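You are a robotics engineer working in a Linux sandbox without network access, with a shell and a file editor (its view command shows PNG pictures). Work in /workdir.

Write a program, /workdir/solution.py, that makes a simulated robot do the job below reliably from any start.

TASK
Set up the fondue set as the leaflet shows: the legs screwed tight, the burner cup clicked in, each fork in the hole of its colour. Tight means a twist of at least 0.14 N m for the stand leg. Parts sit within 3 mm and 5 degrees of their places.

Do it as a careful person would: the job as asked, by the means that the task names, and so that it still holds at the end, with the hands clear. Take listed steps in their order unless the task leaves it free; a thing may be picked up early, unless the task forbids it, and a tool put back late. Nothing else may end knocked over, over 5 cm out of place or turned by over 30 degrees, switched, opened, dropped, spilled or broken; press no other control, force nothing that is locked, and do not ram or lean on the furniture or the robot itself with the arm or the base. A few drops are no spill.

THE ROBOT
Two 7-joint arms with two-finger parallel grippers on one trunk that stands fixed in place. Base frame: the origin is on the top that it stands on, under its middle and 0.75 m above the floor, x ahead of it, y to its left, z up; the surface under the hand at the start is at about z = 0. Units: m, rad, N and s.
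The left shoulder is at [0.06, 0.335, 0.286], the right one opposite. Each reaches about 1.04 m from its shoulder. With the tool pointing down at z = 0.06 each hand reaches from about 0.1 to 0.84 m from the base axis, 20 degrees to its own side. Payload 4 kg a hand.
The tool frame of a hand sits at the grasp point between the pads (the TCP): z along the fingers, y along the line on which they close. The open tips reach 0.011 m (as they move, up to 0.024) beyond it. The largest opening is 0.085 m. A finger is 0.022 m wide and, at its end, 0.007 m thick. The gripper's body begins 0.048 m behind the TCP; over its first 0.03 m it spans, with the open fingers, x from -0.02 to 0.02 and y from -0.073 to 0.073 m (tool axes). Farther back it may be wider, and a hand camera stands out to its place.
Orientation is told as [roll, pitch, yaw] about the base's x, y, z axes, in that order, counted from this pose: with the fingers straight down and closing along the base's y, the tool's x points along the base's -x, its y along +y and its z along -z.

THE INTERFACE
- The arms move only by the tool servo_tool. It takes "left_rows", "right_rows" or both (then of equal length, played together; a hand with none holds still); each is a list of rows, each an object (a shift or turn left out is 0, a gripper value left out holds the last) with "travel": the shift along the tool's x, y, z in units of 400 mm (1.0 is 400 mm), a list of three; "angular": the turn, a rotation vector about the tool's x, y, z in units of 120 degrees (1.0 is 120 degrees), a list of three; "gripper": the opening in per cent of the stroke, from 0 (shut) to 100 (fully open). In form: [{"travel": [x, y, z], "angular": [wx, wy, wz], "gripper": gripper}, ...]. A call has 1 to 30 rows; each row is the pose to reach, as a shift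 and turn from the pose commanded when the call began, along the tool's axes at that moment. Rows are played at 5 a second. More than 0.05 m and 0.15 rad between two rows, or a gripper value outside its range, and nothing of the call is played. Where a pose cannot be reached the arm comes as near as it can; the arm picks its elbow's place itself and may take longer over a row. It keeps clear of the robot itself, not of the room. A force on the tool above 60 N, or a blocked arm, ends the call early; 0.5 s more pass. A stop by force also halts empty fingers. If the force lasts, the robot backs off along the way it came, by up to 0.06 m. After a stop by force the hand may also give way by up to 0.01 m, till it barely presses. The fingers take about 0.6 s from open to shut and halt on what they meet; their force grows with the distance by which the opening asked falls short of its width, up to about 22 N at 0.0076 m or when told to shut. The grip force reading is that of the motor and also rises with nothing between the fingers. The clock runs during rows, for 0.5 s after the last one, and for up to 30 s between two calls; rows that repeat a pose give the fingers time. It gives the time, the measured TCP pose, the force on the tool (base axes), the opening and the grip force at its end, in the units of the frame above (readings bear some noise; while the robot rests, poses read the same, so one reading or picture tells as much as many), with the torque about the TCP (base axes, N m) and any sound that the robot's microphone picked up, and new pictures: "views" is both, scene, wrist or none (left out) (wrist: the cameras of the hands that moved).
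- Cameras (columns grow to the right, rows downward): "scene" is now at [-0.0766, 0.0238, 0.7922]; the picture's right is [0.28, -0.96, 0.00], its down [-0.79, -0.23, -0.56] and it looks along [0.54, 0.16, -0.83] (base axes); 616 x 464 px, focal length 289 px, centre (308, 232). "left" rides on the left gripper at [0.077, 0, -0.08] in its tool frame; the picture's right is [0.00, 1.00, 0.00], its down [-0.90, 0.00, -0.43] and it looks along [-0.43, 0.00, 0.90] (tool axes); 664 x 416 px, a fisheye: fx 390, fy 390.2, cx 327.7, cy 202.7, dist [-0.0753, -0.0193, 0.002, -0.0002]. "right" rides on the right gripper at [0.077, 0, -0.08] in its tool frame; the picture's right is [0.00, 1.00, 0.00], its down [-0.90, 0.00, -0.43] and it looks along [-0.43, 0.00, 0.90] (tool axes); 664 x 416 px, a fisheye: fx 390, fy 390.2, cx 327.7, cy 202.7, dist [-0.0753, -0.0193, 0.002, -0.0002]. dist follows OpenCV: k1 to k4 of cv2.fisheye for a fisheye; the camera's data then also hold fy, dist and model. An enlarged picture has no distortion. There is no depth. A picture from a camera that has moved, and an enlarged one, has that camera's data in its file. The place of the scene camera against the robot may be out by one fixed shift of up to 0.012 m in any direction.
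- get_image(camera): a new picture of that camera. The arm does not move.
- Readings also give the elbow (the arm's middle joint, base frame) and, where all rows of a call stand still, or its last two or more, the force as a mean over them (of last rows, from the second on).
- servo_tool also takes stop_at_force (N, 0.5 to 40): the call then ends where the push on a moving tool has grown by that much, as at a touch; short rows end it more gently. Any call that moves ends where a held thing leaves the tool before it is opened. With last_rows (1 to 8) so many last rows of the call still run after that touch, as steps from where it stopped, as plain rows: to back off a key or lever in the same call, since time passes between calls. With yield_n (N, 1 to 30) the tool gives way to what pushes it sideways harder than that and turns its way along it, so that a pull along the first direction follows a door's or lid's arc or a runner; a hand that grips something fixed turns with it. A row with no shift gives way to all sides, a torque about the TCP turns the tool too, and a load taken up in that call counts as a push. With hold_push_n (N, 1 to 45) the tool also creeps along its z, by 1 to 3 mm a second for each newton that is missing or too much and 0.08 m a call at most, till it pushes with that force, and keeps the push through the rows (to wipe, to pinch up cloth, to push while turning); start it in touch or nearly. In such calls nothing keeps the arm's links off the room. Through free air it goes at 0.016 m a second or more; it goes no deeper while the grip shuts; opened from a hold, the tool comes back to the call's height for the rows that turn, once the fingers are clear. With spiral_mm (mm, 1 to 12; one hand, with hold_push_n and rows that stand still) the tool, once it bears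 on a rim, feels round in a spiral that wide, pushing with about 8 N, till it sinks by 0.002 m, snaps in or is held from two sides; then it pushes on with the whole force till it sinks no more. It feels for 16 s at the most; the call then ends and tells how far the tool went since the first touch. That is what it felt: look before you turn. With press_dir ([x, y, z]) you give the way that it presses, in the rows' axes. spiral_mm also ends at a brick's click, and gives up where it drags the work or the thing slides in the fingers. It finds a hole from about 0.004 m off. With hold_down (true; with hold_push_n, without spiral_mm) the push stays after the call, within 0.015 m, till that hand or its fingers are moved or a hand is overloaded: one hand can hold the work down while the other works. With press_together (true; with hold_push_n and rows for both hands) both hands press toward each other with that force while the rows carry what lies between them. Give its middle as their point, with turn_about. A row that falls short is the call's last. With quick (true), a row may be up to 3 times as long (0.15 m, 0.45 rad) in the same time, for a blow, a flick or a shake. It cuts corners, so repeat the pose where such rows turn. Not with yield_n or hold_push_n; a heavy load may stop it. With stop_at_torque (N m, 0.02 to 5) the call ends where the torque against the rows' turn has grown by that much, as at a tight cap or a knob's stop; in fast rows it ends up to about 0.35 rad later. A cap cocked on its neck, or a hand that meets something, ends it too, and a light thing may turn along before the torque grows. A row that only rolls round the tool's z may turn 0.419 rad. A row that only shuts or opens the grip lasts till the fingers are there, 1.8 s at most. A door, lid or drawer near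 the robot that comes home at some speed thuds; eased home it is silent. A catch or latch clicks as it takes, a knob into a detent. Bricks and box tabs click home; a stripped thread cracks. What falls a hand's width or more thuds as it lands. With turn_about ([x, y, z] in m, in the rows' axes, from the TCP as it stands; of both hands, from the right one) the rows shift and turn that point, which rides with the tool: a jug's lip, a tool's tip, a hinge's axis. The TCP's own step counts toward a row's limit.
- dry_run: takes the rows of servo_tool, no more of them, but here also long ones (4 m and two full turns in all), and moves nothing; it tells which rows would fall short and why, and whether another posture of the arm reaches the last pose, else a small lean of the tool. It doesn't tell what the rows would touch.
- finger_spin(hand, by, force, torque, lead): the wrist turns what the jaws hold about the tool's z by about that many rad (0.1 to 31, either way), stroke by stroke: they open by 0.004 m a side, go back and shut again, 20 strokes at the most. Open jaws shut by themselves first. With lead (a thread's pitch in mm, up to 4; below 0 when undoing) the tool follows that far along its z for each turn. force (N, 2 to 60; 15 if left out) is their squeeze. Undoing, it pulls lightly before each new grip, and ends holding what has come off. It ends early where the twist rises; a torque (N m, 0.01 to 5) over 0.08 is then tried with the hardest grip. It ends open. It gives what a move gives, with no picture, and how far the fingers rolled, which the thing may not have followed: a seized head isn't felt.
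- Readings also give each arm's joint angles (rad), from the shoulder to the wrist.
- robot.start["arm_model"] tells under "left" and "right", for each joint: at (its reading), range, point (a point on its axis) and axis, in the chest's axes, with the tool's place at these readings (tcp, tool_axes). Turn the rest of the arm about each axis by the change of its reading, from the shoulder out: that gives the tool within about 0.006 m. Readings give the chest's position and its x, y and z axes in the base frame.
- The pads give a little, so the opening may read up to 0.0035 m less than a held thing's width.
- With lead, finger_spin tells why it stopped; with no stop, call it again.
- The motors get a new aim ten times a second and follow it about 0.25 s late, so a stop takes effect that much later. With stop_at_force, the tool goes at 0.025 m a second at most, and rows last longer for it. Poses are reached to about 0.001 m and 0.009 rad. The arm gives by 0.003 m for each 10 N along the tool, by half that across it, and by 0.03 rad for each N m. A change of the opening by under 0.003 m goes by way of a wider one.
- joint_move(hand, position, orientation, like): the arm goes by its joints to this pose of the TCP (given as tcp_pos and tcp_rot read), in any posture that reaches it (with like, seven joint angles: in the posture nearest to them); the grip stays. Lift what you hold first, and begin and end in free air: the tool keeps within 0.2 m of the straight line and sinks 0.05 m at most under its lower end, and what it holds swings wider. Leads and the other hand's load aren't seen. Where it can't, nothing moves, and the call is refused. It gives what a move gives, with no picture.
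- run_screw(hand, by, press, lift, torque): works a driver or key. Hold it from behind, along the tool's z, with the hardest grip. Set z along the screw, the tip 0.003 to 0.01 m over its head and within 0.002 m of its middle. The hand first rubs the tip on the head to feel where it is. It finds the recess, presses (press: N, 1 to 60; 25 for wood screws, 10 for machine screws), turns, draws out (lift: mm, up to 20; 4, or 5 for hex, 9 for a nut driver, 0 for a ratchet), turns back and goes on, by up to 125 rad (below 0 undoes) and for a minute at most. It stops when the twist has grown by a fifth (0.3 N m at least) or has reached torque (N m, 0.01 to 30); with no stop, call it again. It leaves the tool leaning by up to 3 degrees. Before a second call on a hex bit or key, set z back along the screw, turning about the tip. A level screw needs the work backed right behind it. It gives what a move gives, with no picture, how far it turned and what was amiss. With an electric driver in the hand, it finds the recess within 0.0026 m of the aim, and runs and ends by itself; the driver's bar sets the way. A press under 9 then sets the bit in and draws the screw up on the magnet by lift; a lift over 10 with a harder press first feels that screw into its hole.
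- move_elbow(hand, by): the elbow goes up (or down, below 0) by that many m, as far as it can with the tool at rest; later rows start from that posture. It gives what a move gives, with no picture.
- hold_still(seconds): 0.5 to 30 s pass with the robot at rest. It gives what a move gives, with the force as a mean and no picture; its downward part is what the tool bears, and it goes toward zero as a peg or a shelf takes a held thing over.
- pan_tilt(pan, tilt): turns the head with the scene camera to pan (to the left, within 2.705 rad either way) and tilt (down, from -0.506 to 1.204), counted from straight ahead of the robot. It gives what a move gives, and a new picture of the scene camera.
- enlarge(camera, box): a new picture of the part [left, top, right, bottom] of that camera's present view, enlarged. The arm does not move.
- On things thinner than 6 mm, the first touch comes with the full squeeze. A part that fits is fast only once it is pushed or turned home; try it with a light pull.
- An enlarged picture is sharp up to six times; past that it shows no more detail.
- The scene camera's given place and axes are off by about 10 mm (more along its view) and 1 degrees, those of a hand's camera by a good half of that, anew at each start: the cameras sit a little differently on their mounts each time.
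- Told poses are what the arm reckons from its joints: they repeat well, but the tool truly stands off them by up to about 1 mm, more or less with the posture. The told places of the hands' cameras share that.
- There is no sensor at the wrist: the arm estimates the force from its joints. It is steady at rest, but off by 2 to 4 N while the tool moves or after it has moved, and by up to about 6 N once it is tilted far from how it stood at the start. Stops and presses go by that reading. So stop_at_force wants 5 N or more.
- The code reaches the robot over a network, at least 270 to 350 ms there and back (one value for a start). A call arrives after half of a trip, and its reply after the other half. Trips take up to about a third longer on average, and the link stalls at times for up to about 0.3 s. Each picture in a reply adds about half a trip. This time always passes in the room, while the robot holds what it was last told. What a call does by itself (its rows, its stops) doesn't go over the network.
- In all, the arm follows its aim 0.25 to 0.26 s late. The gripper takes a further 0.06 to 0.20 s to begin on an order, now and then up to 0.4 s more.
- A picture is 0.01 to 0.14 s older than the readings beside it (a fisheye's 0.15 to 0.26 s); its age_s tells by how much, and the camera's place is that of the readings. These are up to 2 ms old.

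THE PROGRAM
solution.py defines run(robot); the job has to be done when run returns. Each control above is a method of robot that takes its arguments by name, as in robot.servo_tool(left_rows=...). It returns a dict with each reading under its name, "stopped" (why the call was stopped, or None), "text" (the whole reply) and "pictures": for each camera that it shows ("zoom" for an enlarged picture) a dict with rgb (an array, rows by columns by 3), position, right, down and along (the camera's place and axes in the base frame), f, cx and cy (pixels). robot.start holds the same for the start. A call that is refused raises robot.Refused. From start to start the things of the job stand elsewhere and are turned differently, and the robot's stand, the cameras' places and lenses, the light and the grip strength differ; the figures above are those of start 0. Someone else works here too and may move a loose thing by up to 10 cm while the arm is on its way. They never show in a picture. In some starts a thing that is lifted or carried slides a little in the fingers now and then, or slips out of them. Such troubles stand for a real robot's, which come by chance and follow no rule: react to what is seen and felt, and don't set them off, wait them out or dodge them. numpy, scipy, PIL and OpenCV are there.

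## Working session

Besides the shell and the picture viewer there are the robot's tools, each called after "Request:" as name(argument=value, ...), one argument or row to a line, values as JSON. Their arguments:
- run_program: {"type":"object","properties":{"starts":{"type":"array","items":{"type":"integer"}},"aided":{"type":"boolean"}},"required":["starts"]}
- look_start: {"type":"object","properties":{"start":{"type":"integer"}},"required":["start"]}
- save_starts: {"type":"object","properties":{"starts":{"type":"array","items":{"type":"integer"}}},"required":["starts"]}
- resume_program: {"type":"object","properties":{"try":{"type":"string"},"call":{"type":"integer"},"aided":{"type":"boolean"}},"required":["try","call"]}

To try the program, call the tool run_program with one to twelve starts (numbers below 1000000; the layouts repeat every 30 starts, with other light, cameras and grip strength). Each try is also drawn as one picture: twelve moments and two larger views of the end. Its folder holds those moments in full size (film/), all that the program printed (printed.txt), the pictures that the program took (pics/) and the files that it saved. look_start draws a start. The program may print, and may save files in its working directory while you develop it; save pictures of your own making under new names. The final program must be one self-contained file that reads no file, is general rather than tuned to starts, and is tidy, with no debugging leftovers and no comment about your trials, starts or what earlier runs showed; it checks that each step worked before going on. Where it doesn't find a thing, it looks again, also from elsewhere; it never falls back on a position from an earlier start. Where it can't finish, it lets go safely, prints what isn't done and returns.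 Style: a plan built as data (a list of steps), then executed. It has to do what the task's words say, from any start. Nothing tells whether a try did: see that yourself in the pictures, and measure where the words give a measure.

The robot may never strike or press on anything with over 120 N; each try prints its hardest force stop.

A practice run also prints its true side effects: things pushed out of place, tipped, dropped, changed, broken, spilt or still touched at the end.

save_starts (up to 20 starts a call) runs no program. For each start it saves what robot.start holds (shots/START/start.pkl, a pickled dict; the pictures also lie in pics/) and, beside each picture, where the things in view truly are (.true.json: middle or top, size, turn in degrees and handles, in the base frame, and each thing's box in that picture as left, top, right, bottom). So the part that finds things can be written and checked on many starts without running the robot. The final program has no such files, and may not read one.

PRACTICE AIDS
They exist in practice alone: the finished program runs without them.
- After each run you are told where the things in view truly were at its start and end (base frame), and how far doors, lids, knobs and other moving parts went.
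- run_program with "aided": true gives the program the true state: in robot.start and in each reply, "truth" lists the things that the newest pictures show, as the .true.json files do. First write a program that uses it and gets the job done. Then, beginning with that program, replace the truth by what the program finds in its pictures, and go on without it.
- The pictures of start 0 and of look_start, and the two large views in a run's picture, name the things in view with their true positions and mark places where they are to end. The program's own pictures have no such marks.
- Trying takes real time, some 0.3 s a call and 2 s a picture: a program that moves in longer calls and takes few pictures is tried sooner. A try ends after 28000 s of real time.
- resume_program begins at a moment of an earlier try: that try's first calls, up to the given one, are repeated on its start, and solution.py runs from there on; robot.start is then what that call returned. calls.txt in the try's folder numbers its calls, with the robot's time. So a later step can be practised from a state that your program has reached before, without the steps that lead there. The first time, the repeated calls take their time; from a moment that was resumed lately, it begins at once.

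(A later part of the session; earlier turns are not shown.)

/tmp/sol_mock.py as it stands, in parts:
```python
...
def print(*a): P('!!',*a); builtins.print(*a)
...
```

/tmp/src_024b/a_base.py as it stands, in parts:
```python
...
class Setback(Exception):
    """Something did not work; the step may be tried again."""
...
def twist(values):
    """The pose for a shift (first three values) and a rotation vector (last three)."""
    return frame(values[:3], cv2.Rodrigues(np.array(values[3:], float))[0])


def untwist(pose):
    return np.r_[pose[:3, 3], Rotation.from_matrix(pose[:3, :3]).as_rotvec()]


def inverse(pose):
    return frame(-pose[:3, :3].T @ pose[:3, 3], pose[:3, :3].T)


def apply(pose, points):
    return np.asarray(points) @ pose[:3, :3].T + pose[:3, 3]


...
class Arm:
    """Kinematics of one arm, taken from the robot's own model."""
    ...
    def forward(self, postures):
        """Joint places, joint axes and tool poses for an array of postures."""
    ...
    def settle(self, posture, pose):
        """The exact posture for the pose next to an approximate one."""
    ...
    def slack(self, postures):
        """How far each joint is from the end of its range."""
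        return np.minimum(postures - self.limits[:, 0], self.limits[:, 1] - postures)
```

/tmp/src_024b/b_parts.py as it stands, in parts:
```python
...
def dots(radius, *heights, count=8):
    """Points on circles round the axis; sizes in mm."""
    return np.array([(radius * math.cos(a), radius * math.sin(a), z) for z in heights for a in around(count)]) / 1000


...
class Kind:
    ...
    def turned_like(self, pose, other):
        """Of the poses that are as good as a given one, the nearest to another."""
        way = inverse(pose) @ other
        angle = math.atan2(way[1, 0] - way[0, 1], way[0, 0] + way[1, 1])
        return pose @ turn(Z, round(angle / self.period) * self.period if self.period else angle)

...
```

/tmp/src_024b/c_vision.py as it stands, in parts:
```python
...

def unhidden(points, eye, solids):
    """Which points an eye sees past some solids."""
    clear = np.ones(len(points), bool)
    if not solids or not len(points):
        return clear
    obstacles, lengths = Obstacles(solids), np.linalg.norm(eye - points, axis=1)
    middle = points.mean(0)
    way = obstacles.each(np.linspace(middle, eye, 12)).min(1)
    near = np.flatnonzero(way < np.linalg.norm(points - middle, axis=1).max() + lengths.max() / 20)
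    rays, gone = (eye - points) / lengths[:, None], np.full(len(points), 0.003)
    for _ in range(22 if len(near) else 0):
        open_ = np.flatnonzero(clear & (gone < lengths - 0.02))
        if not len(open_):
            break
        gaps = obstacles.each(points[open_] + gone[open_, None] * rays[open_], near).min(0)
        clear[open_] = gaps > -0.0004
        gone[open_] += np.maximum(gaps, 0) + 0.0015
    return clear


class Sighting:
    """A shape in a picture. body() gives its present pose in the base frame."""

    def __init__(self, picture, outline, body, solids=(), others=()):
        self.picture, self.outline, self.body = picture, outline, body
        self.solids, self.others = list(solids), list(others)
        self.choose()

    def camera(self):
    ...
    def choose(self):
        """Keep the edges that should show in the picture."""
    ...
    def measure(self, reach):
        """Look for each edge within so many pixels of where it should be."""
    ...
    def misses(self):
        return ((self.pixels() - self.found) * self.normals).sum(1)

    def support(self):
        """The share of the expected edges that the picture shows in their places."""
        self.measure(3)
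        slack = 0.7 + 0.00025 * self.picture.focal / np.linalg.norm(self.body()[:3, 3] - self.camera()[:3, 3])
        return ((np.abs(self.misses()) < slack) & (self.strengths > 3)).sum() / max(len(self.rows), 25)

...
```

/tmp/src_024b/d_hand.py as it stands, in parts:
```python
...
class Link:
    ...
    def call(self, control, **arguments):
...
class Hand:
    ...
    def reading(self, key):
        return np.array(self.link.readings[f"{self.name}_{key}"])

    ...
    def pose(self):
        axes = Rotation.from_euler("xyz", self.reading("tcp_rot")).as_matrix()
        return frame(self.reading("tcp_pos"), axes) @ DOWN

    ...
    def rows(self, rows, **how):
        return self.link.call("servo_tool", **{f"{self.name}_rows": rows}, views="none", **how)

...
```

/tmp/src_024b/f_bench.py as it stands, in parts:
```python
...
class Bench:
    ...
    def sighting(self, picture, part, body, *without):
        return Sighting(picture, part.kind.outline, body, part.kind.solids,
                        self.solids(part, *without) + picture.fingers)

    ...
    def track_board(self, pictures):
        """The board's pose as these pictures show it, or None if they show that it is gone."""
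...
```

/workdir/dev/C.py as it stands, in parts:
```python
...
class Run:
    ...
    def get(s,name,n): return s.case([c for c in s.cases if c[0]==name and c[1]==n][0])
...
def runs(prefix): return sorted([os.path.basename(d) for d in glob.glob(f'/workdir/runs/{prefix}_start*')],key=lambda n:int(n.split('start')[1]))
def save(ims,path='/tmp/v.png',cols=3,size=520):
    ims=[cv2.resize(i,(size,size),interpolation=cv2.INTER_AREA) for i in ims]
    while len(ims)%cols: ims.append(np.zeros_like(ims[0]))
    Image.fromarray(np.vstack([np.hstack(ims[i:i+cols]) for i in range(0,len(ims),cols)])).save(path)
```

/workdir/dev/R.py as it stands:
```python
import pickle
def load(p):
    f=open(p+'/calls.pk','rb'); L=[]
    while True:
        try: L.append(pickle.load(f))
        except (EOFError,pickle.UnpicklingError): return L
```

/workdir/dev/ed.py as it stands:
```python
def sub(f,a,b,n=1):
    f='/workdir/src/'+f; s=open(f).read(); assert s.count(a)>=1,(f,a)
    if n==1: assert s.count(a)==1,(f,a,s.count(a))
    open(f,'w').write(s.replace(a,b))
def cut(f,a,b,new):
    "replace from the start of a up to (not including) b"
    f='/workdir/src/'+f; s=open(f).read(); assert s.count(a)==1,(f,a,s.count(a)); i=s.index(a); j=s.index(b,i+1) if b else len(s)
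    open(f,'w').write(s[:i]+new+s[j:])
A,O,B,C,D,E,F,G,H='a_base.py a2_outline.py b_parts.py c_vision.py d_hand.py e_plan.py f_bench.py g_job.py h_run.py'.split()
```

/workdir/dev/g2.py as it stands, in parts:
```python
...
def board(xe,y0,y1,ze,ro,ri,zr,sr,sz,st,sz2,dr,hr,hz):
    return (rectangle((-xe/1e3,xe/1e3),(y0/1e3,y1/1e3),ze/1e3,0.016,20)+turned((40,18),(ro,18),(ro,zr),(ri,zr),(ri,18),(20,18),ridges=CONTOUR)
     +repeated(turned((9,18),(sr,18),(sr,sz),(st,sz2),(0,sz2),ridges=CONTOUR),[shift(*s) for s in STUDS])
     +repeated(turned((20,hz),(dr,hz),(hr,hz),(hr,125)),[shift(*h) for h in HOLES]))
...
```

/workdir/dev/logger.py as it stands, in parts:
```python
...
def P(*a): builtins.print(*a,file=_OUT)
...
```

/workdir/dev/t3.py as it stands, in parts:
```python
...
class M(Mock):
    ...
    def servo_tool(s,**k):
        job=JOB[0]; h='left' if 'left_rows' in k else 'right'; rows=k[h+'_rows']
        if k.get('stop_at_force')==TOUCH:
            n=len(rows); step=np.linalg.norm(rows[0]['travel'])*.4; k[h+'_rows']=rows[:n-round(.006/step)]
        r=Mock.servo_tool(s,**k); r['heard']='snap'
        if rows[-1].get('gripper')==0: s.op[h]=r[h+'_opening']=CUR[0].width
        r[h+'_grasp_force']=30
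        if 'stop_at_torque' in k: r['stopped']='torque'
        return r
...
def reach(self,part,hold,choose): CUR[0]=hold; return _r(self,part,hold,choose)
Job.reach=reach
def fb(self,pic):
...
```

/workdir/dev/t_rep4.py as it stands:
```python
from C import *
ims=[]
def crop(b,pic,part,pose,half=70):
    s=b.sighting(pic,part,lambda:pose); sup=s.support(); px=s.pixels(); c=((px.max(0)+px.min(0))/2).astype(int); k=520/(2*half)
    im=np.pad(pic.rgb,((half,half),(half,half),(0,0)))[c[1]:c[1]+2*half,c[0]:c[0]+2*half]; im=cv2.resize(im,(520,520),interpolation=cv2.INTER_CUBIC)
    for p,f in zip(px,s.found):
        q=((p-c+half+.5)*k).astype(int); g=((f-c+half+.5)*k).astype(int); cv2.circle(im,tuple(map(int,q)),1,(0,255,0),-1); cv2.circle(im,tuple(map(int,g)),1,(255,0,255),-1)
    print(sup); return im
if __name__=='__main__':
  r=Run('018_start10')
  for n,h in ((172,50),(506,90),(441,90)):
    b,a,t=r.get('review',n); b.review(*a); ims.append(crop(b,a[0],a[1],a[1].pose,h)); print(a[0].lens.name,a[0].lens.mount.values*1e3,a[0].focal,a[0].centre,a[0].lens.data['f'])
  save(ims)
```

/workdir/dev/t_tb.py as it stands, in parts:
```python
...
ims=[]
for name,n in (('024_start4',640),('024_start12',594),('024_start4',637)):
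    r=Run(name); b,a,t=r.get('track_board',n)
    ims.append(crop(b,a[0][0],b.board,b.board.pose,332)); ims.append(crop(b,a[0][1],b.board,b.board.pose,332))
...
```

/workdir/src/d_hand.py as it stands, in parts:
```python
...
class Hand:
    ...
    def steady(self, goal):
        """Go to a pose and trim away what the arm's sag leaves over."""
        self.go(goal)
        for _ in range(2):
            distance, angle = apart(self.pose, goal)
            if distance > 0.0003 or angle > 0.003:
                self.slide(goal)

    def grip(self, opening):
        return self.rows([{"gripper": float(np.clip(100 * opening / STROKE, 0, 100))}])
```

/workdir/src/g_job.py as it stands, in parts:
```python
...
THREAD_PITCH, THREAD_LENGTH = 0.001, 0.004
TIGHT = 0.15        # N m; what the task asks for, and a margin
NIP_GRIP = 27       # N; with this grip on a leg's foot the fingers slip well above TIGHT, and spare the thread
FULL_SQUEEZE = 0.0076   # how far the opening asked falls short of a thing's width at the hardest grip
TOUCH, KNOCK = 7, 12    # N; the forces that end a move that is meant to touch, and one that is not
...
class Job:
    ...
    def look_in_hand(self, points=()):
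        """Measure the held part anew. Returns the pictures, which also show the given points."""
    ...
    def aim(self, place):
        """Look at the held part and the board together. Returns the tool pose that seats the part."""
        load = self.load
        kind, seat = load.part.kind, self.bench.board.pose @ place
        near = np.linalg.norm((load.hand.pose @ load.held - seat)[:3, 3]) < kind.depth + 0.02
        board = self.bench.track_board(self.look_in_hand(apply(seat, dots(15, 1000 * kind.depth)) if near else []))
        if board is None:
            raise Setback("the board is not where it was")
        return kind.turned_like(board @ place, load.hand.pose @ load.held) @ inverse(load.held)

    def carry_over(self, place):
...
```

View /tmp/v.png

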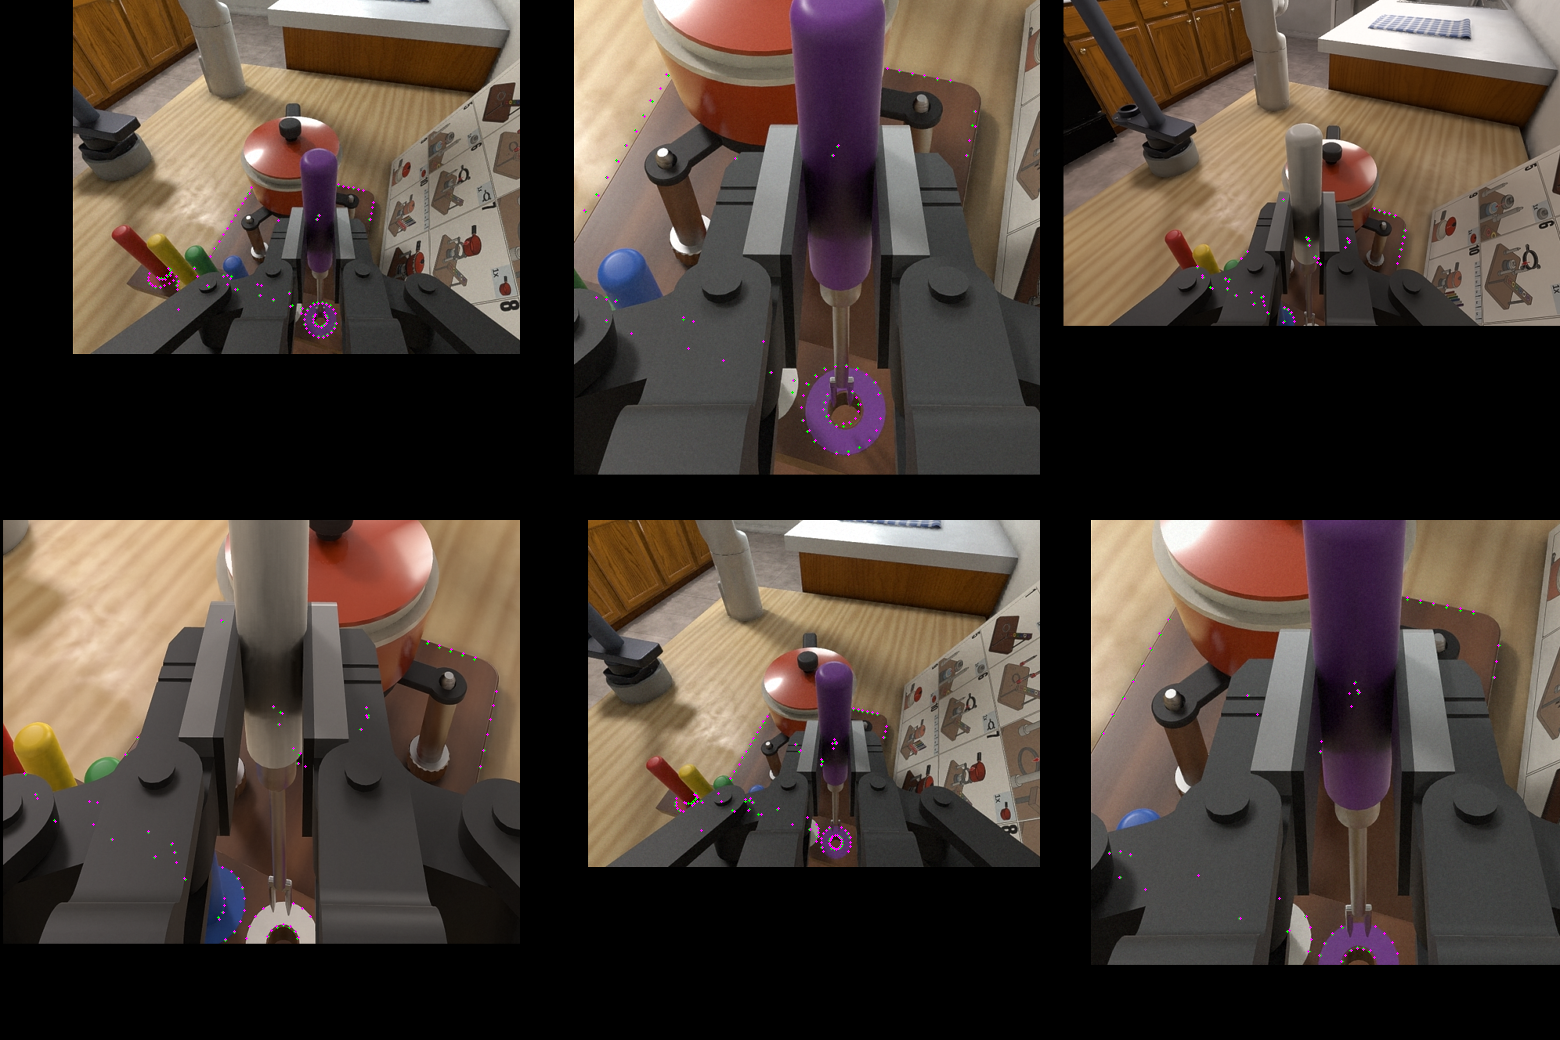

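```bash
cd /workdir/dev; grep -n "def finger_solids" -A22 ../src/*.py | cut -d- -f3- ; cat S.py | head -20; cat > t_tb2.py <<'E'
from t_rep4 import *
import S,inspect
src=open('/workdir/src/c_vision.py').read(); src=src[src.index('def unhidden'):src.index('class Sighting')]
G=Sighting.choose.__globals__
for name,n in (('024_start4',640),('024_start12',594),('024_start4',637)):
    r=Run(name)
    for steps in (22,40,80):
        exec(src.replace('range(22','range(%d'%steps),G)
        b,a,t=r.get('track_board',n)
        print(name,n,steps,[(len(s.rows),round(s.support(),2)) for s in [b.sighting(p,b.board,lambda:b.board.pose) for p in a[0]]],end=' ')
        p0=b.board.pose; p=b.track_board(a[0]); print(None if p is None else (untwist(inverse(p0)@p)*1e3).round(1),p is not None and [(len(s.rows),round(s.support(),2)) for s in [b.sighting(q,b.board,lambda:p) for q in a[0]]])
E
python3 t_tb2.py
```

```text
../src/a2_outline.py:98:def finger_solids(opening):
    """What the gripper hides from its camera, in tool axes."""
    half, tip = opening / 2, fingertip(opening)
    solids = [box((-0.021, 0.021), (-0.04, 0.04), (-0.07, -0.047))]
    for side in (-1, 1):
        knuckle, pin = np.array([0, side * (half + 0.007), tip - 0.05]), np.array([0, side * (half + 0.026), tip - 0.051])
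        root, crank = np.array([0, side * 0.013, -0.066]), np.array([0, side * (0.06 + half / 6), -0.075])
        solids += [box((-0.012, 0.012), (side * (half - 0.0005), side * (half + 0.014)), (tip - 0.05, tip + 0.0005))]
        for a, b, width in ((knuckle, root, 0.0135), (knuckle, pin, 0.008), (pin, crank, 0.008)):
            link = capsule(a, b, 0.007)
            solids.append(Solid(link.pose, (0, width, link.half[2]), skin=0.007))
    return solids
import sys; sys.path.insert(0,'/workdir/dev')
from V import *
from lay import things
for f in ('f_bench',): exec(open(f'/workdir/src/{f}.py').read())
KN={'stand leg':LEG,'burner cup':CUP,'fuel tin':TIN,'burner damper':DAMPER,'pot ring':RING,'fondue pot':POT,'dip crock':CROCK,'fondue lid':LID}
def truth_pose(t):
    k=KN.get(t["name"]) or FORKS[FORK_COLOURS.index(t["name"].split()[0])]; c=np.array(t['centre']); yaw=np.radians(t['yaw'])
    if k in FORKS: return k,shift(*c)@turn(Z,yaw)@turn(X,-np.radians(t['tilt']))@shift(z=-0.0885)
    T=shift(c[0],c[1],t['foot_top_z'][0])@turn(Z,yaw)
    if k is POT: T=T@shift(-0.032)
    if k is RING: T=T@turn(Z,np.pi/2)@shift(-0.0185)
    return k,T
STARTS=(0,3,5,8,10,12,16,19,20,24,27,29)
def survey(s,tags=('survey',)):
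    D=pickle.load(open(f'/workdir/runs/016_start{s}/log.pkl','rb')); LN=lenses(shot(s))
    for n,l in LN.items(): l.mount=Guess(D['mounts'][n],[.005]*3+[.01]*3)
    pics=[Picture(e['data'],LN[e['lens']],e['carrier'],e['opening']) for e in D['log'] if e['tag'] in tags]
    T={}
    for e in D['log']:
        for t in e['truth'] or []: T[t['name'],tuple(t['centre'])]=t
024_start4 640 22 [(99, np.float64(0.71)), (70, np.float64(0.16))] None False
024_start4 640 40 [(83, np.float64(0.82)), (56, np.float64(0.18))] [ 1.4 -0.2  0.4  0.7 -0.  -0. ] [(81, np.float64(0.49)), (55, np.float64(0.73))]
024_start4 640 80 [(83, np.float64(0.82)), (56, np.float64(0.18))] [ 1.4 -0.2  0.4  0.7 -0.  -0. ] [(81, np.float64(0.49)), (55, np.float64(0.73))]
024_start12 594 22 [(45, np.float64(0.36)), (66, np.float64(0.45))] None False
024_start12 594 40 [(21, np.float64(0.52)), (42, np.float64(0.67))] [0. 0. 0. 0. 0. 0.] [(21, np.float64(0.52)), (42, np.float64(0.67))]
024_start12 594 80 [(21, np.float64(0.52)), (42, np.float64(0.67))] [0. 0. 0. 0. 0. 0.] [(21, np.float64(0.52)), (42, np.float64(0.67))]
024_start4 637 22 [(93, np.float64(0.66)), (54, np.float64(0.46))] [-0.6  0.3  0.2  0.2  0.5  2.4] [(95, np.float64(0.72)), (55, np.float64(0.6))]
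024_start4 637 40 [(72, np.float64(0.79)), (38, np.float64(0.61))] [-0.6  0.2  0.2  0.2  0.5  2.5] [(74, np.float64(0.91)), (39, np.float64(0.82))]
024_start4 637 80 [(72, np.float64(0.79)), (38, np.float64(0.61))] [-0.6  0.2  0.2  0.2  0.5  2.5] [(74, np.float64(0.91)), (39, np.float64(0.82))]
```

```bash
cd /workdir/dev; sed -i 's/for _ in range(22 if len(near) else 0)/for _ in range(48 if len(near) else 0)/' ../src/c_vision.py; cat > t_mv.py <<'E'
from C import *
np.set_printoptions(precision=2,suppress=True,linewidth=200)
D=[]
for name in runs('024'):
    L=load('/workdir/runs/'+name); C={r[0]:r for r in L[1:]}
    for n,r in C.items():
        if r[1]=='enlarge' and n+1 in C and C[n+1][1]=='enlarge' and r[2]['camera']==C[n+1][2]['camera']:
            a,b=r[3]['cams']['zoom'],C[n+1][3]['cams']['zoom']
            D.append(np.linalg.norm(np.array(a['position'])-b['position'])*1e3)
            if name=='024_start4' and n in(639,636): print(n,r[2],a,'\n',C[n+1][2],b)
D=np.array(D); print(len(D),np.percentile(D,[50,90,99,100]))
E
python3 t_mv.py; cat > t_tb3.py <<'E'
from t_rep4 import *
r=Run('024_start4'); b,a,t=r.get('track_board',640); p0=b.board.pose
for p in a[0]:
    b.board.pose=p0; s=b.sighting(p,b.board,lambda:p0); s.measure(8); m=s.misses(); z=s.rows[:,2]>.1
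    print(p.focal,p.centre,len(m),np.median(np.abs(m[z])),np.median(np.abs(m[~z])), np.linalg.lstsq(s.normals[z],m[z],rcond=None)[0], np.linalg.lstsq(s.normals[~z],m[~z],rcond=None)[0])
save([crop(b,p,b.board,p0,332) for p in a[0]],cols=2,size=800)
E
python3 t_tb3.py
```

```text
636 {'camera': 'right', 'box': [60, 61, 606, 138]} {'position': array([ 0.49, -0.28,  0.4 ]), 'right': array([0.97, 0.25, 0.01]), 'down': array([ 0.19, -0.71, -0.68]), 'along': array([-0.16,  0.66, -0.73]), 'f': 334.4, 'cx': 320.4, 'cy': 447.3, 'age_s': 0.23} 
 {'camera': 'right', 'box': [190, 255, 450, 293]} {'position': array([ 0.49, -0.28,  0.4 ]), 'right': array([0.97, 0.25, 0.01]), 'down': array([ 0.19, -0.71, -0.68]), 'along': array([-0.16,  0.66, -0.73]), 'f': 926.0, 'cx': 353.6, 'cy': 153.5, 'age_s': 0.231}
639 {'camera': 'right', 'box': [60, 61, 606, 138]} {'position': array([ 0.49, -0.28,  0.37]), 'right': array([0.97, 0.25, 0.  ]), 'down': array([ 0.19, -0.71, -0.68]), 'along': array([-0.17,  0.66, -0.74]), 'f': 334.4, 'cx': 320.4, 'cy': 447.3, 'age_s': 0.228} 
 {'camera': 'right', 'box': [180, 264, 460, 305]} {'position': array([ 0.49, -0.28,  0.37]), 'right': array([ 0.97,  0.25, -0.  ]), 'down': array([ 0.18, -0.71, -0.68]), 'along': array([-0.17,  0.66, -0.73]), 'f': 846.9, 'cx': 352.5, 'cy': 142.7, 'age_s': 0.218}
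666 [0.2  0.3  0.87 1.43]
334.4 [319.9 446.8] 83 0.6915773302227728 0.36186064033682164 [-0.12 -0.67] [-0.39  0.45]
846.9 [352.  142.2] 56 3.3195974528625163 3.3608355745215275 [-4.27 -2.82] [-4.94 -0.39]
0.8192771084337349
0.17857142857142858
```

```bash
cd /workdir/dev; cat > t_mv.py <<'E'
from C import *
np.set_printoptions(precision=2,suppress=True,linewidth=200)
D={}
for name in runs('024'):
    L=load('/workdir/runs/'+name); C={r[0]:r for r in L[1:]}
    for n,r in C.items():
        if r[1]=='enlarge' and n+2 in C and C[n+1][1]=='enlarge' and C[n-1][1]!='enlarge' and r[2]['camera']==C[n+1][2]['camera']:
            a,b=r[3]['cams']['zoom'],C[n+1][3]['cams']['zoom']
            d=np.linalg.norm(np.array(a['position'])-b['position'])*1e3
            D.setdefault((C[n-1][1],'stop_at_force' in C[n-1][2]),[]).append(d)
            if d>.9: print(name,n,C[n-1][1],(np.array(b['position'])-a['position'])*1e3,(np.array(b['along'])-a['along'])*1e3)
for k,v in D.items(): print(k,len(v),np.percentile(v,[10,50,90,99,100]))
E
python3 t_mv.py
```

```text
024_start0 43 servo_tool [ 0.1 -1.  -0.6] [-2.5  7.9  3. ]
024_start4 425 joint_move [-0.2 -1.   0. ] [4.4 3.4 0.4]
024_start13 376 servo_tool [0.3 1.  0.4] [-0.1 -7.1  0. ]
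024_start16 108 joint_move [-0.6 -0.7 -0.3] [ 2.5  2.  -0.1]
024_start18 155 joint_move [0.1 0.  0.9] [ 1.  -0.4 -0.3]
024_start25 462 servo_tool [-0.2  1.4 -0.2] [0.1 0.  0. ]
('joint_move', False) 199 [0.1  0.14 0.24 0.91 1.02]
('servo_tool', True) 197 [0.1  0.2  0.3  1.12 1.43]
('servo_tool', False) 270 [0.1  0.2  0.32 0.33 0.37]
```

```bash
cd /workdir/dev; python3 - <<'E'
from ed import *
sub(G,'''TIGHT = 0.15        # N m; what the task asks for, and a margin
NIP_GRIP = 27       # N; with this grip on a leg's foot the fingers slip well above TIGHT, and spare the thread
''','''NIP_GRIP = 27       # N; so gripped, a leg's foot prises the fingers apart at 0.3 to 0.5 N m, which spares the thread
''')
sub(G,'''        board = self.bench.track_board(self.look_in_hand(apply(seat, dots(15, 1000 * kind.depth)) if near else []))
        if board is None:
            raise Setback("the board is not where it was")
        return kind.turned_like(board @ place, load.hand.pose @ load.held) @ inverse(load.held)
''','''        for _ in range(2):
            board = self.bench.track_board(self.look_in_hand(apply(seat, dots(15, 1000 * kind.depth)) if near else []))
            if board is not None:
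                return kind.turned_like(board @ place, load.hand.pose @ load.held) @ inverse(load.held)
            self.link.call("hold_still", seconds=0.5)
        raise Setback("the board is not where it was")
''')
E
cat >> logger.py <<'E'
_nip=Job.nip
def _n(self,hand,part,squeeze):
    O=[]; sl=hand.slide
    def s2(*a,**k):
        O.append('%.1f/%.2f'%(hand.opening*1e3,hand.reading('ft_torque')[2])); return sl(*a,**k)
    hand.slide=s2
    try: r=_nip(self,hand,part,squeeze)
    finally: del hand.slide
    p=hand.pose[:2,3]; tr=sorted([(np.linalg.norm(p-t['centre'][:2]),t['yaw']) for t in self.link.readings.get('truth') or [] if t['name']=='stand leg'])
    P('   nip #%d'%_N[0],r,' '.join(O),'yaw',tr[0][1] if tr else None,'elbow',hand.reading('elbow')*1e3); return r
Job.nip=_n
E
sed -i "s/^Job.reach=reach/Job.reach=reach\n_np=Job.nip\nJob.nip=lambda *a:_np(*a) or True/; s/r\[h+'_grasp_force'\]=30/r[h+'_grasp_force']=30; r[h+'_elbow']=[0,0,0]/" t3.py; cat mk.sh; ./mk.sh logger; export OMP_NUM_THREADS=1 OPENBLAS_NUM_THREADS=1; (timeout 550 python3 t3.py a $(seq 0 4) > /tmp/a.log 2>&1 &  timeout 550 python3 t3.py b $(seq 5 9) > /tmp/b.log 2>&1; wait); cat /tmp/a.log /tmp/b.log; grep -A1 "== tighten" /tmp/outa.txt /tmp/outb.txt | grep cheapest | cut -d' ' -f6- | tr '\n' ';'
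```

```text
#!/bin/bash
/workdir/dev/build.sh a_base a2_outline b_parts c_vision d_hand e_plan f_bench g_job "$@" h_run
start 0 16: The fondue set is set up.
   t 1669 calls 388 cpu 27
start 1 16: The fondue set is set up.
   t 1704 calls 397 cpu 27
start 2 16: Setback (tighten the first leg): the left hand fell short by 0.005 m: no stop.
The fondue set is set up.
   t 1750 calls 426 cpu 29
start 3 16: The fondue set is set up.
   t 1688 calls 401 cpu 23
start 4 16: The fondue set is set up.
   t 1678 calls 398 cpu 23
start 5 16: The fondue set is set up.
   t 1699 calls 401 cpu 28
start 6 16: The fondue set is set up.
   t 1644 calls 387 cpu 24
start 7 16: The fondue set is set up.
   t 1649 calls 392 cpu 24
start 8 16: The fondue set is set up.
   t 1710 calls 402 cpu 27
start 9 16: The fondue set is set up.
   t 1645 calls 382 cpu 25
right cost 1.3 tilt 0.55 cpu 0.5 ;right cost 1.2 tilt 0.55 cpu 0.6 ;right cost 1.5 tilt 0.55 cpu 0.2 ;right cost 1.2 tilt 0.55 cpu 0.4 ;left cost 1.3 tilt 0.55 cpu 0.6 ;right cost 1.3 tilt 0.55 cpu 0.2 ;left cost 1.3 tilt 0.55 cpu 0.5 ;left cost 1.3 tilt 0.55 cpu 0.6 ;left cost 1.7 tilt 0.55 cpu 0.2 ;left cost 1.2 tilt 0.55 cpu 0.5 ;left cost 1.3 tilt 0.55 cpu 0.6 ;left cost 1.5 tilt 0.55 cpu 0.2 ;right cost 1.3 tilt 0.55 cpu 0.5 ;right cost 1.3 tilt 0.55 cpu 0.7 ;left cost 1.7 tilt 0.55 cpu 0.2 ;right cost 1.3 tilt 0.55 cpu 0.5 ;left cost 1.3 tilt 0.55 cpu 0.6 ;left cost 1.7 tilt 0.55 cpu 0.2 ;right cost 1.3 tilt 0.55 cpu 0.4 ;left cost 1.3 tilt 0.55 cpu 0.6 ;left cost 1.7 tilt 0.55 cpu 0.2 ;right cost 1.3 tilt 0.55 cpu 0.5 ;right cost 1.3 tilt 0.55 cpu 0.7 ;left cost 1.7 tilt 0.55 cpu 0.2 ;right cost 1.3 tilt 0.55 cpu 0.5 ;left cost 1.3 tilt 0.55 cpu 0.6 ;right cost 1.5 tilt 0.55 cpu 0.2 ;right cost 1.3 tilt 0.55 cpu 0.5 ;right cost 1.3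 tilt 0.55 cpu 0.7 ;right cost 1.5 tilt 0.55 cpu 0.2 ;
```

```bash
cd /workdir/dev; awk '/#### start 2/,/#### start 3/' /tmp/outa.txt | grep -A14 "== tighten the first" | cut -c1-200; grep -h "nip #" /tmp/outa.txt | head -3; sed -n '/^class Arm/,/^# ---/p' ../src/a_base.py
```

```text
== tighten the first leg #1151 t 248.8 cpu 57
   cheapest_grasp #1151 left cost 1.3 tilt 0.55 cpu 0.5 
   grip #1160 0.0000 -> 0.0255 30.0 N
 # 1169 servo_tool 285.6 out of reach
!! Setback (tighten the first leg): the left hand fell short by 0.005 m: no stop.
 # 1170 servo_tool 289.1 out of reach
   cheapest_grasp #1170 right cost 1.3 tilt 0.55 cpu 0.5 
   grip #1182 0.0000 -> 0.0255 30.0 N
   nip #1191 False 18.7/0.00 18.7/0.00 18.7/0.00 18.7/0.00 18.7/0.00 39.5/0.00 yaw None elbow [0.0 0.0 0.0]
   nip #1199 False 18.7/0.00 18.7/0.00 18.7/0.00 18.7/0.00 18.7/0.00 39.5/0.00 yaw None elbow [0.0 0.0 0.0]
== put on the second leg #1202 t 348.7 cpu 59
   choose_carry #1202 left cost 1.1 tilt 0.00 at [160.0 -51.0   0.0] cpu 2.4 
   lower #1224 short -4.4 F [0.0 0.0 0.0] 
   grip #1225 0.0280 -> 0.0280 30.0 N
== screw down the second leg #1228 t 412.9 cpu 61
   nip #68 False 18.7/0.00 18.7/0.00 18.7/0.00 18.7/0.00 18.7/0.00 39.5/0.00 yaw None elbow [0.0 0.0 0.0]
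   nip #76 False 18.7/0.00 18.7/0.00 18.7/0.00 18.7/0.00 18.7/0.00 39.5/0.00 yaw None elbow [0.0 0.0 0.0]
   nip #134 False 18.7/0.00 18.7/0.00 18.7/0.00 18.7/0.00 18.7/0.00 39.5/0.00 yaw None elbow [0.0 0.0 0.0]
class Arm:
    """Kinematics of one arm, taken from the robot's own model."""

    def __init__(self, model, chest):
        self.limits = np.array(model["range"])
        self.points = np.array(model["point"]) + chest
        self.axes = unit(np.array(model["axis"]))
        self.tool = frame(np.array(model["tcp"]) + chest, np.array(model["tool_axes"]).T)
        points, axes, tool = self.forward(-np.array([model["at"]]))
        self.points, self.axes, self.tool = points[0], axes[0], tool[0]
        self.signs = np.sign(self.axes.sum(1))
        self.shoulder = np.r_[self.points[0, :2], self.points[1, 2]]
        self.upper, self.fore, self.hand = np.diff(np.r_[self.points[1::2, 2], self.tool[2, 3]])

    def forward(self, postures):
        """Joint places, joint axes and tool poses for an array of postures."""
        rotation, offset = np.tile(np.eye(3), (len(postures), 1, 1)), np.zeros((len(postures), 3))
        points, axes = [], []
        for point, axis, angle in zip(self.points, self.axes, postures.T):
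            points.append(rotation @ point + offset)
            axes.append(rotation @ axis)
            rotation = rotation @ spin(axis, angle)
            offset = points[-1] - rotation @ point
        tool = np.tile(np.eye(4), (len(postures), 1, 1))
        tool[:, :3, :3] = rotation @ self.tool[:3, :3]
        tool[:, :3, 3] = rotation @ self.tool[:3, 3] + offset
        return np.stack(points, 1), np.stack(axes, 1), tool

    def postures(self, pose):
        """Approximate postures [branch, swivel, joint] and their links; None if out of reach."""
        wrist = pose[:3, 3] - self.hand * pose[:3, 2]
        span = np.linalg.norm(wrist - self.shoulder)
        if not 0.258 < span < self.upper + self.fore - 0.02:
            return None
        along = (wrist - self.shoulder) / span
        up = unit(Z - along[2] * along)
        foot = (span ** 2 + self.upper ** 2 - self.fore ** 2) / (2 * span)
        out = np.outer(np.cos(SWIVELS), up) + np.outer(np.sin(SWIVELS), np.cross(along, up))
        elbow = self.shoulder + foot * along + math.sqrt(self.upper ** 2 - foot ** 2) * out
        upper, fore = unit(elbow - self.shoulder), unit(wrist - elbow)
        q1, q2 = np.arctan2(upper[:, 1], upper[:, 0]), np.arccos(upper[:, 2])
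        axes = spin(Z, q1) @ spin(Y, q2)
        local = np.einsum("nij,ni->nj", axes, fore)
        q3, q4 = np.arctan2(local[:, 1], local[:, 0]), np.arccos(local[:, 2])
        rest = (axes @ spin(Z, q3) @ spin(Y, q4)).transpose(0, 2, 1) @ pose[:3, :3] @ self.tool[:3, :3].T
        q5, q6 = np.arctan2(rest[:, 1, 2], rest[:, 0, 2]), np.arccos(np.clip(rest[:, 2, 2], -1, 1))
        q7 = np.arctan2(rest[:, 2, 1], -rest[:, 2, 0])
        pi = math.pi
        branches = [[q1 + a * pi, q2 * (1 - 2 * a), q3 + a * pi, q4, q5 + b * pi, q6 * (1 - 2 * b), q7 + b * pi]
                    for a in (0, 1) for b in (0, 1)]
        postures = np.array(branches).transpose(0, 2, 1) * self.signs
        return (postures + pi) % (2 * pi) - pi, link_balls(self.shoulder, elbow, wrist)

    def settle(self, posture, pose):
        """The exact posture for the pose next to an approximate one."""
        for _ in range(6):
            points, axes, tool = (a[0] for a in self.forward(posture[None]))
            miss = np.r_[pose[:3, 3] - tool[:3, 3], 0.3 * untwist(pose @ inverse(tool))[3:]]
            rates = np.c_[np.cross(axes, tool[:3, 3] - points), 0.3 * axes].T
            posture = posture + rates.T @ np.linalg.solve(rates @ rates.T + 1e-5 * np.eye(6), miss)
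        return posture

    def slack(self, postures):
        """How far each joint is from the end of its range."""
        return np.minimum(postures - self.limits[:, 0], self.limits[:, 1] - postures)
```

```bash
cd /workdir/dev; cat > t_sw.py <<'E'
from C import *
np.set_printoptions(precision=2,suppress=True,linewidth=200)
E=[]
for name in runs('024'):
    L=load('/workdir/runs/'+name); C={r[0]:r for r in L[1:]}; st=L[0]
    arms={h:Arm(st['arm_model'][h],np.array(st['chest position'])) for h in('left','right')}
    for n,r in C.items():
        if 'stop_at_torque' in r[2] and C[n-2][2].get(('left' if 'left_rows' in r[2] else 'right')+'_rows',[{}])[0].get('gripper')==0:
            h='left' if 'left_rows' in r[2] else 'right'; a=arms[h]
            q0,q1=np.array(C[n-1][3][h+'_joint angles']),np.array(C[n+1][3][h+'_joint angles'])
            T=a.forward(np.array([q0,q1]))[2]; q=q0
            for k in (.25,.5,.75,1): q=a.settle(q,T[0]@twist(k*untwist(inverse(T[0])@T[1])))
            m=n
            while m+5 in C and 'stop_at_torque' in C[m+5][2]: m+=5
            print(name[9:],h[0],q0,'real',q1-q0,'err',np.abs(q-q1).max().round(2),'drift',(m-n)//5+1,np.abs(np.array(C[m+3][3][h+'_joint angles'])-q0).max().round(2),'slack',a.slack(q1).min().round(2))
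E
python3 t_sw.py | awk 'NR%2'
```

```text
0 l [-0.03  0.8  -0.13  1.83 -0.67  0.76  2.32] real [ 0.08  0.09  0.01 -0.25  0.24  0.28  0.11] err 0.01 drift 5 0.03 slack 0.62
0 r [ 1.33  0.87  0.09  1.62  0.62  0.89 -2.24] real [-0.06  0.11  0.01 -0.28 -0.23  0.29 -0.14] err 0.01 drift 2 0.0 slack 0.68
4 r [ 1.29  0.78  0.12  1.86  0.72  0.74 -2.33] real [-0.07  0.09 -0.02 -0.26 -0.26  0.28 -0.1 ] err 0.01 drift 6 0.02 slack 0.63
11 l [1.07 0.85 0.09 1.67 0.74 0.76 1.02] real [ 0.02 -0.09  0.1   0.27  0.39 -0.39  0.03] err 0.01 drift 2 0.03 slack 0.59
11 r [1.18 0.74 0.07 1.98 0.72 0.76 0.62] real [-0.1   0.07 -0.02 -0.23 -0.26  0.23 -0.06] err 0.01 drift 2 0.03 slack 0.78
12 r [ 1.31  0.78  0.12  1.87  0.72  0.74 -2.35] real [-0.07  0.09 -0.   -0.26 -0.28  0.28 -0.08] err 0.01 drift 3 0.04 slack 0.63
13 l [ 0.17  0.82 -0.14  1.77 -0.75  0.7   2.19] real [ 0.04  0.11  0.01 -0.29  0.27  0.32  0.09] err 0.02 drift 2 0.02 slack 0.78
13 r [ 1.23  0.8   0.09  1.81  0.61  0.85 -2.43] real [-0.08  0.09  0.03 -0.24 -0.26  0.25 -0.09] err 0.01 drift 6 0.04 slack 0.53
14 l [1.1  0.92 0.06 1.49 0.68 0.88 1.07] real [ 0.   -0.11  0.04  0.29  0.31 -0.37  0.07] err 0.01 drift 6 0.05 slack 0.75
14 r [ 0.79  0.75 -0.4   2.11  1.1   0.92  0.29] real [-0.06  0.06  0.02 -0.22 -0.3   0.15 -0.04] err 0.0 drift 2 0.02 slack 0.64
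15 r [ 1.35  0.85  0.09  1.67  0.73  0.77 -2.13] real [-0.03  0.11  0.01 -0.29 -0.25  0.32 -0.11] err 0.01 drift 3 0.04 slack 0.82
16 r [ 1.21  0.92  0.08  1.48  0.62  0.91 -2.12] real [-0.03  0.13  0.04 -0.32 -0.23  0.33 -0.15] err 0.01 drift 2 0.05 slack 0.79
16 r [ 1.41  0.79  0.1   1.84  0.65  0.81 -2.39] real [-0.07  0.09  0.02 -0.26 -0.27  0.27 -0.09] err 0.01 drift 2 0.02 slack 0.57
17 l [1.26 0.77 0.05 1.89 0.78 0.75 0.75] real [ 0.1  -0.07  0.15  0.27  0.5  -0.33 -0.12] err 0.02 drift 2 0.02 slack 0.37
18 l [ 0.11  0.8  -0.08  1.82 -0.76  0.74  2.3 ] real [ 0.06  0.1   0.02 -0.28  0.26  0.3   0.11] err 0.01 drift 6 0.03 slack 0.64
18 r [ 0.7   0.93 -0.04  1.45 -0.67  0.92  2.09] real [-0.02 -0.1  -0.06  0.29 -0.25 -0.37 -0.12] err 0.02 drift 2 0.03 slack 0.8
19 r [ 1.22  0.92  0.09  1.48  0.62  0.92 -2.11] real [-0.04  0.13  0.03 -0.34 -0.23  0.34 -0.15] err 0.01 drift 2 0.04 slack 0.78
19 r [ 1.42  0.78  0.1   1.85  0.66  0.8  -2.41] real [-0.07  0.09  0.01 -0.25 -0.27  0.26 -0.08] err 0.01 drift 2 0.04 slack 0.57
25 l [1.07 0.85 0.09 1.66 0.74 0.77 1.02] real [ 0.04 -0.09  0.11  0.27  0.39 -0.38  0.02] err 0.01 drift 6 0.01 slack 0.6
25 r [ 1.32  0.84  0.09  1.69  0.65  0.85 -2.27] real [-0.05  0.1   0.02 -0.28 -0.25  0.29 -0.1 ] err 0.01 drift 2 0.04 slack 0.68
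```

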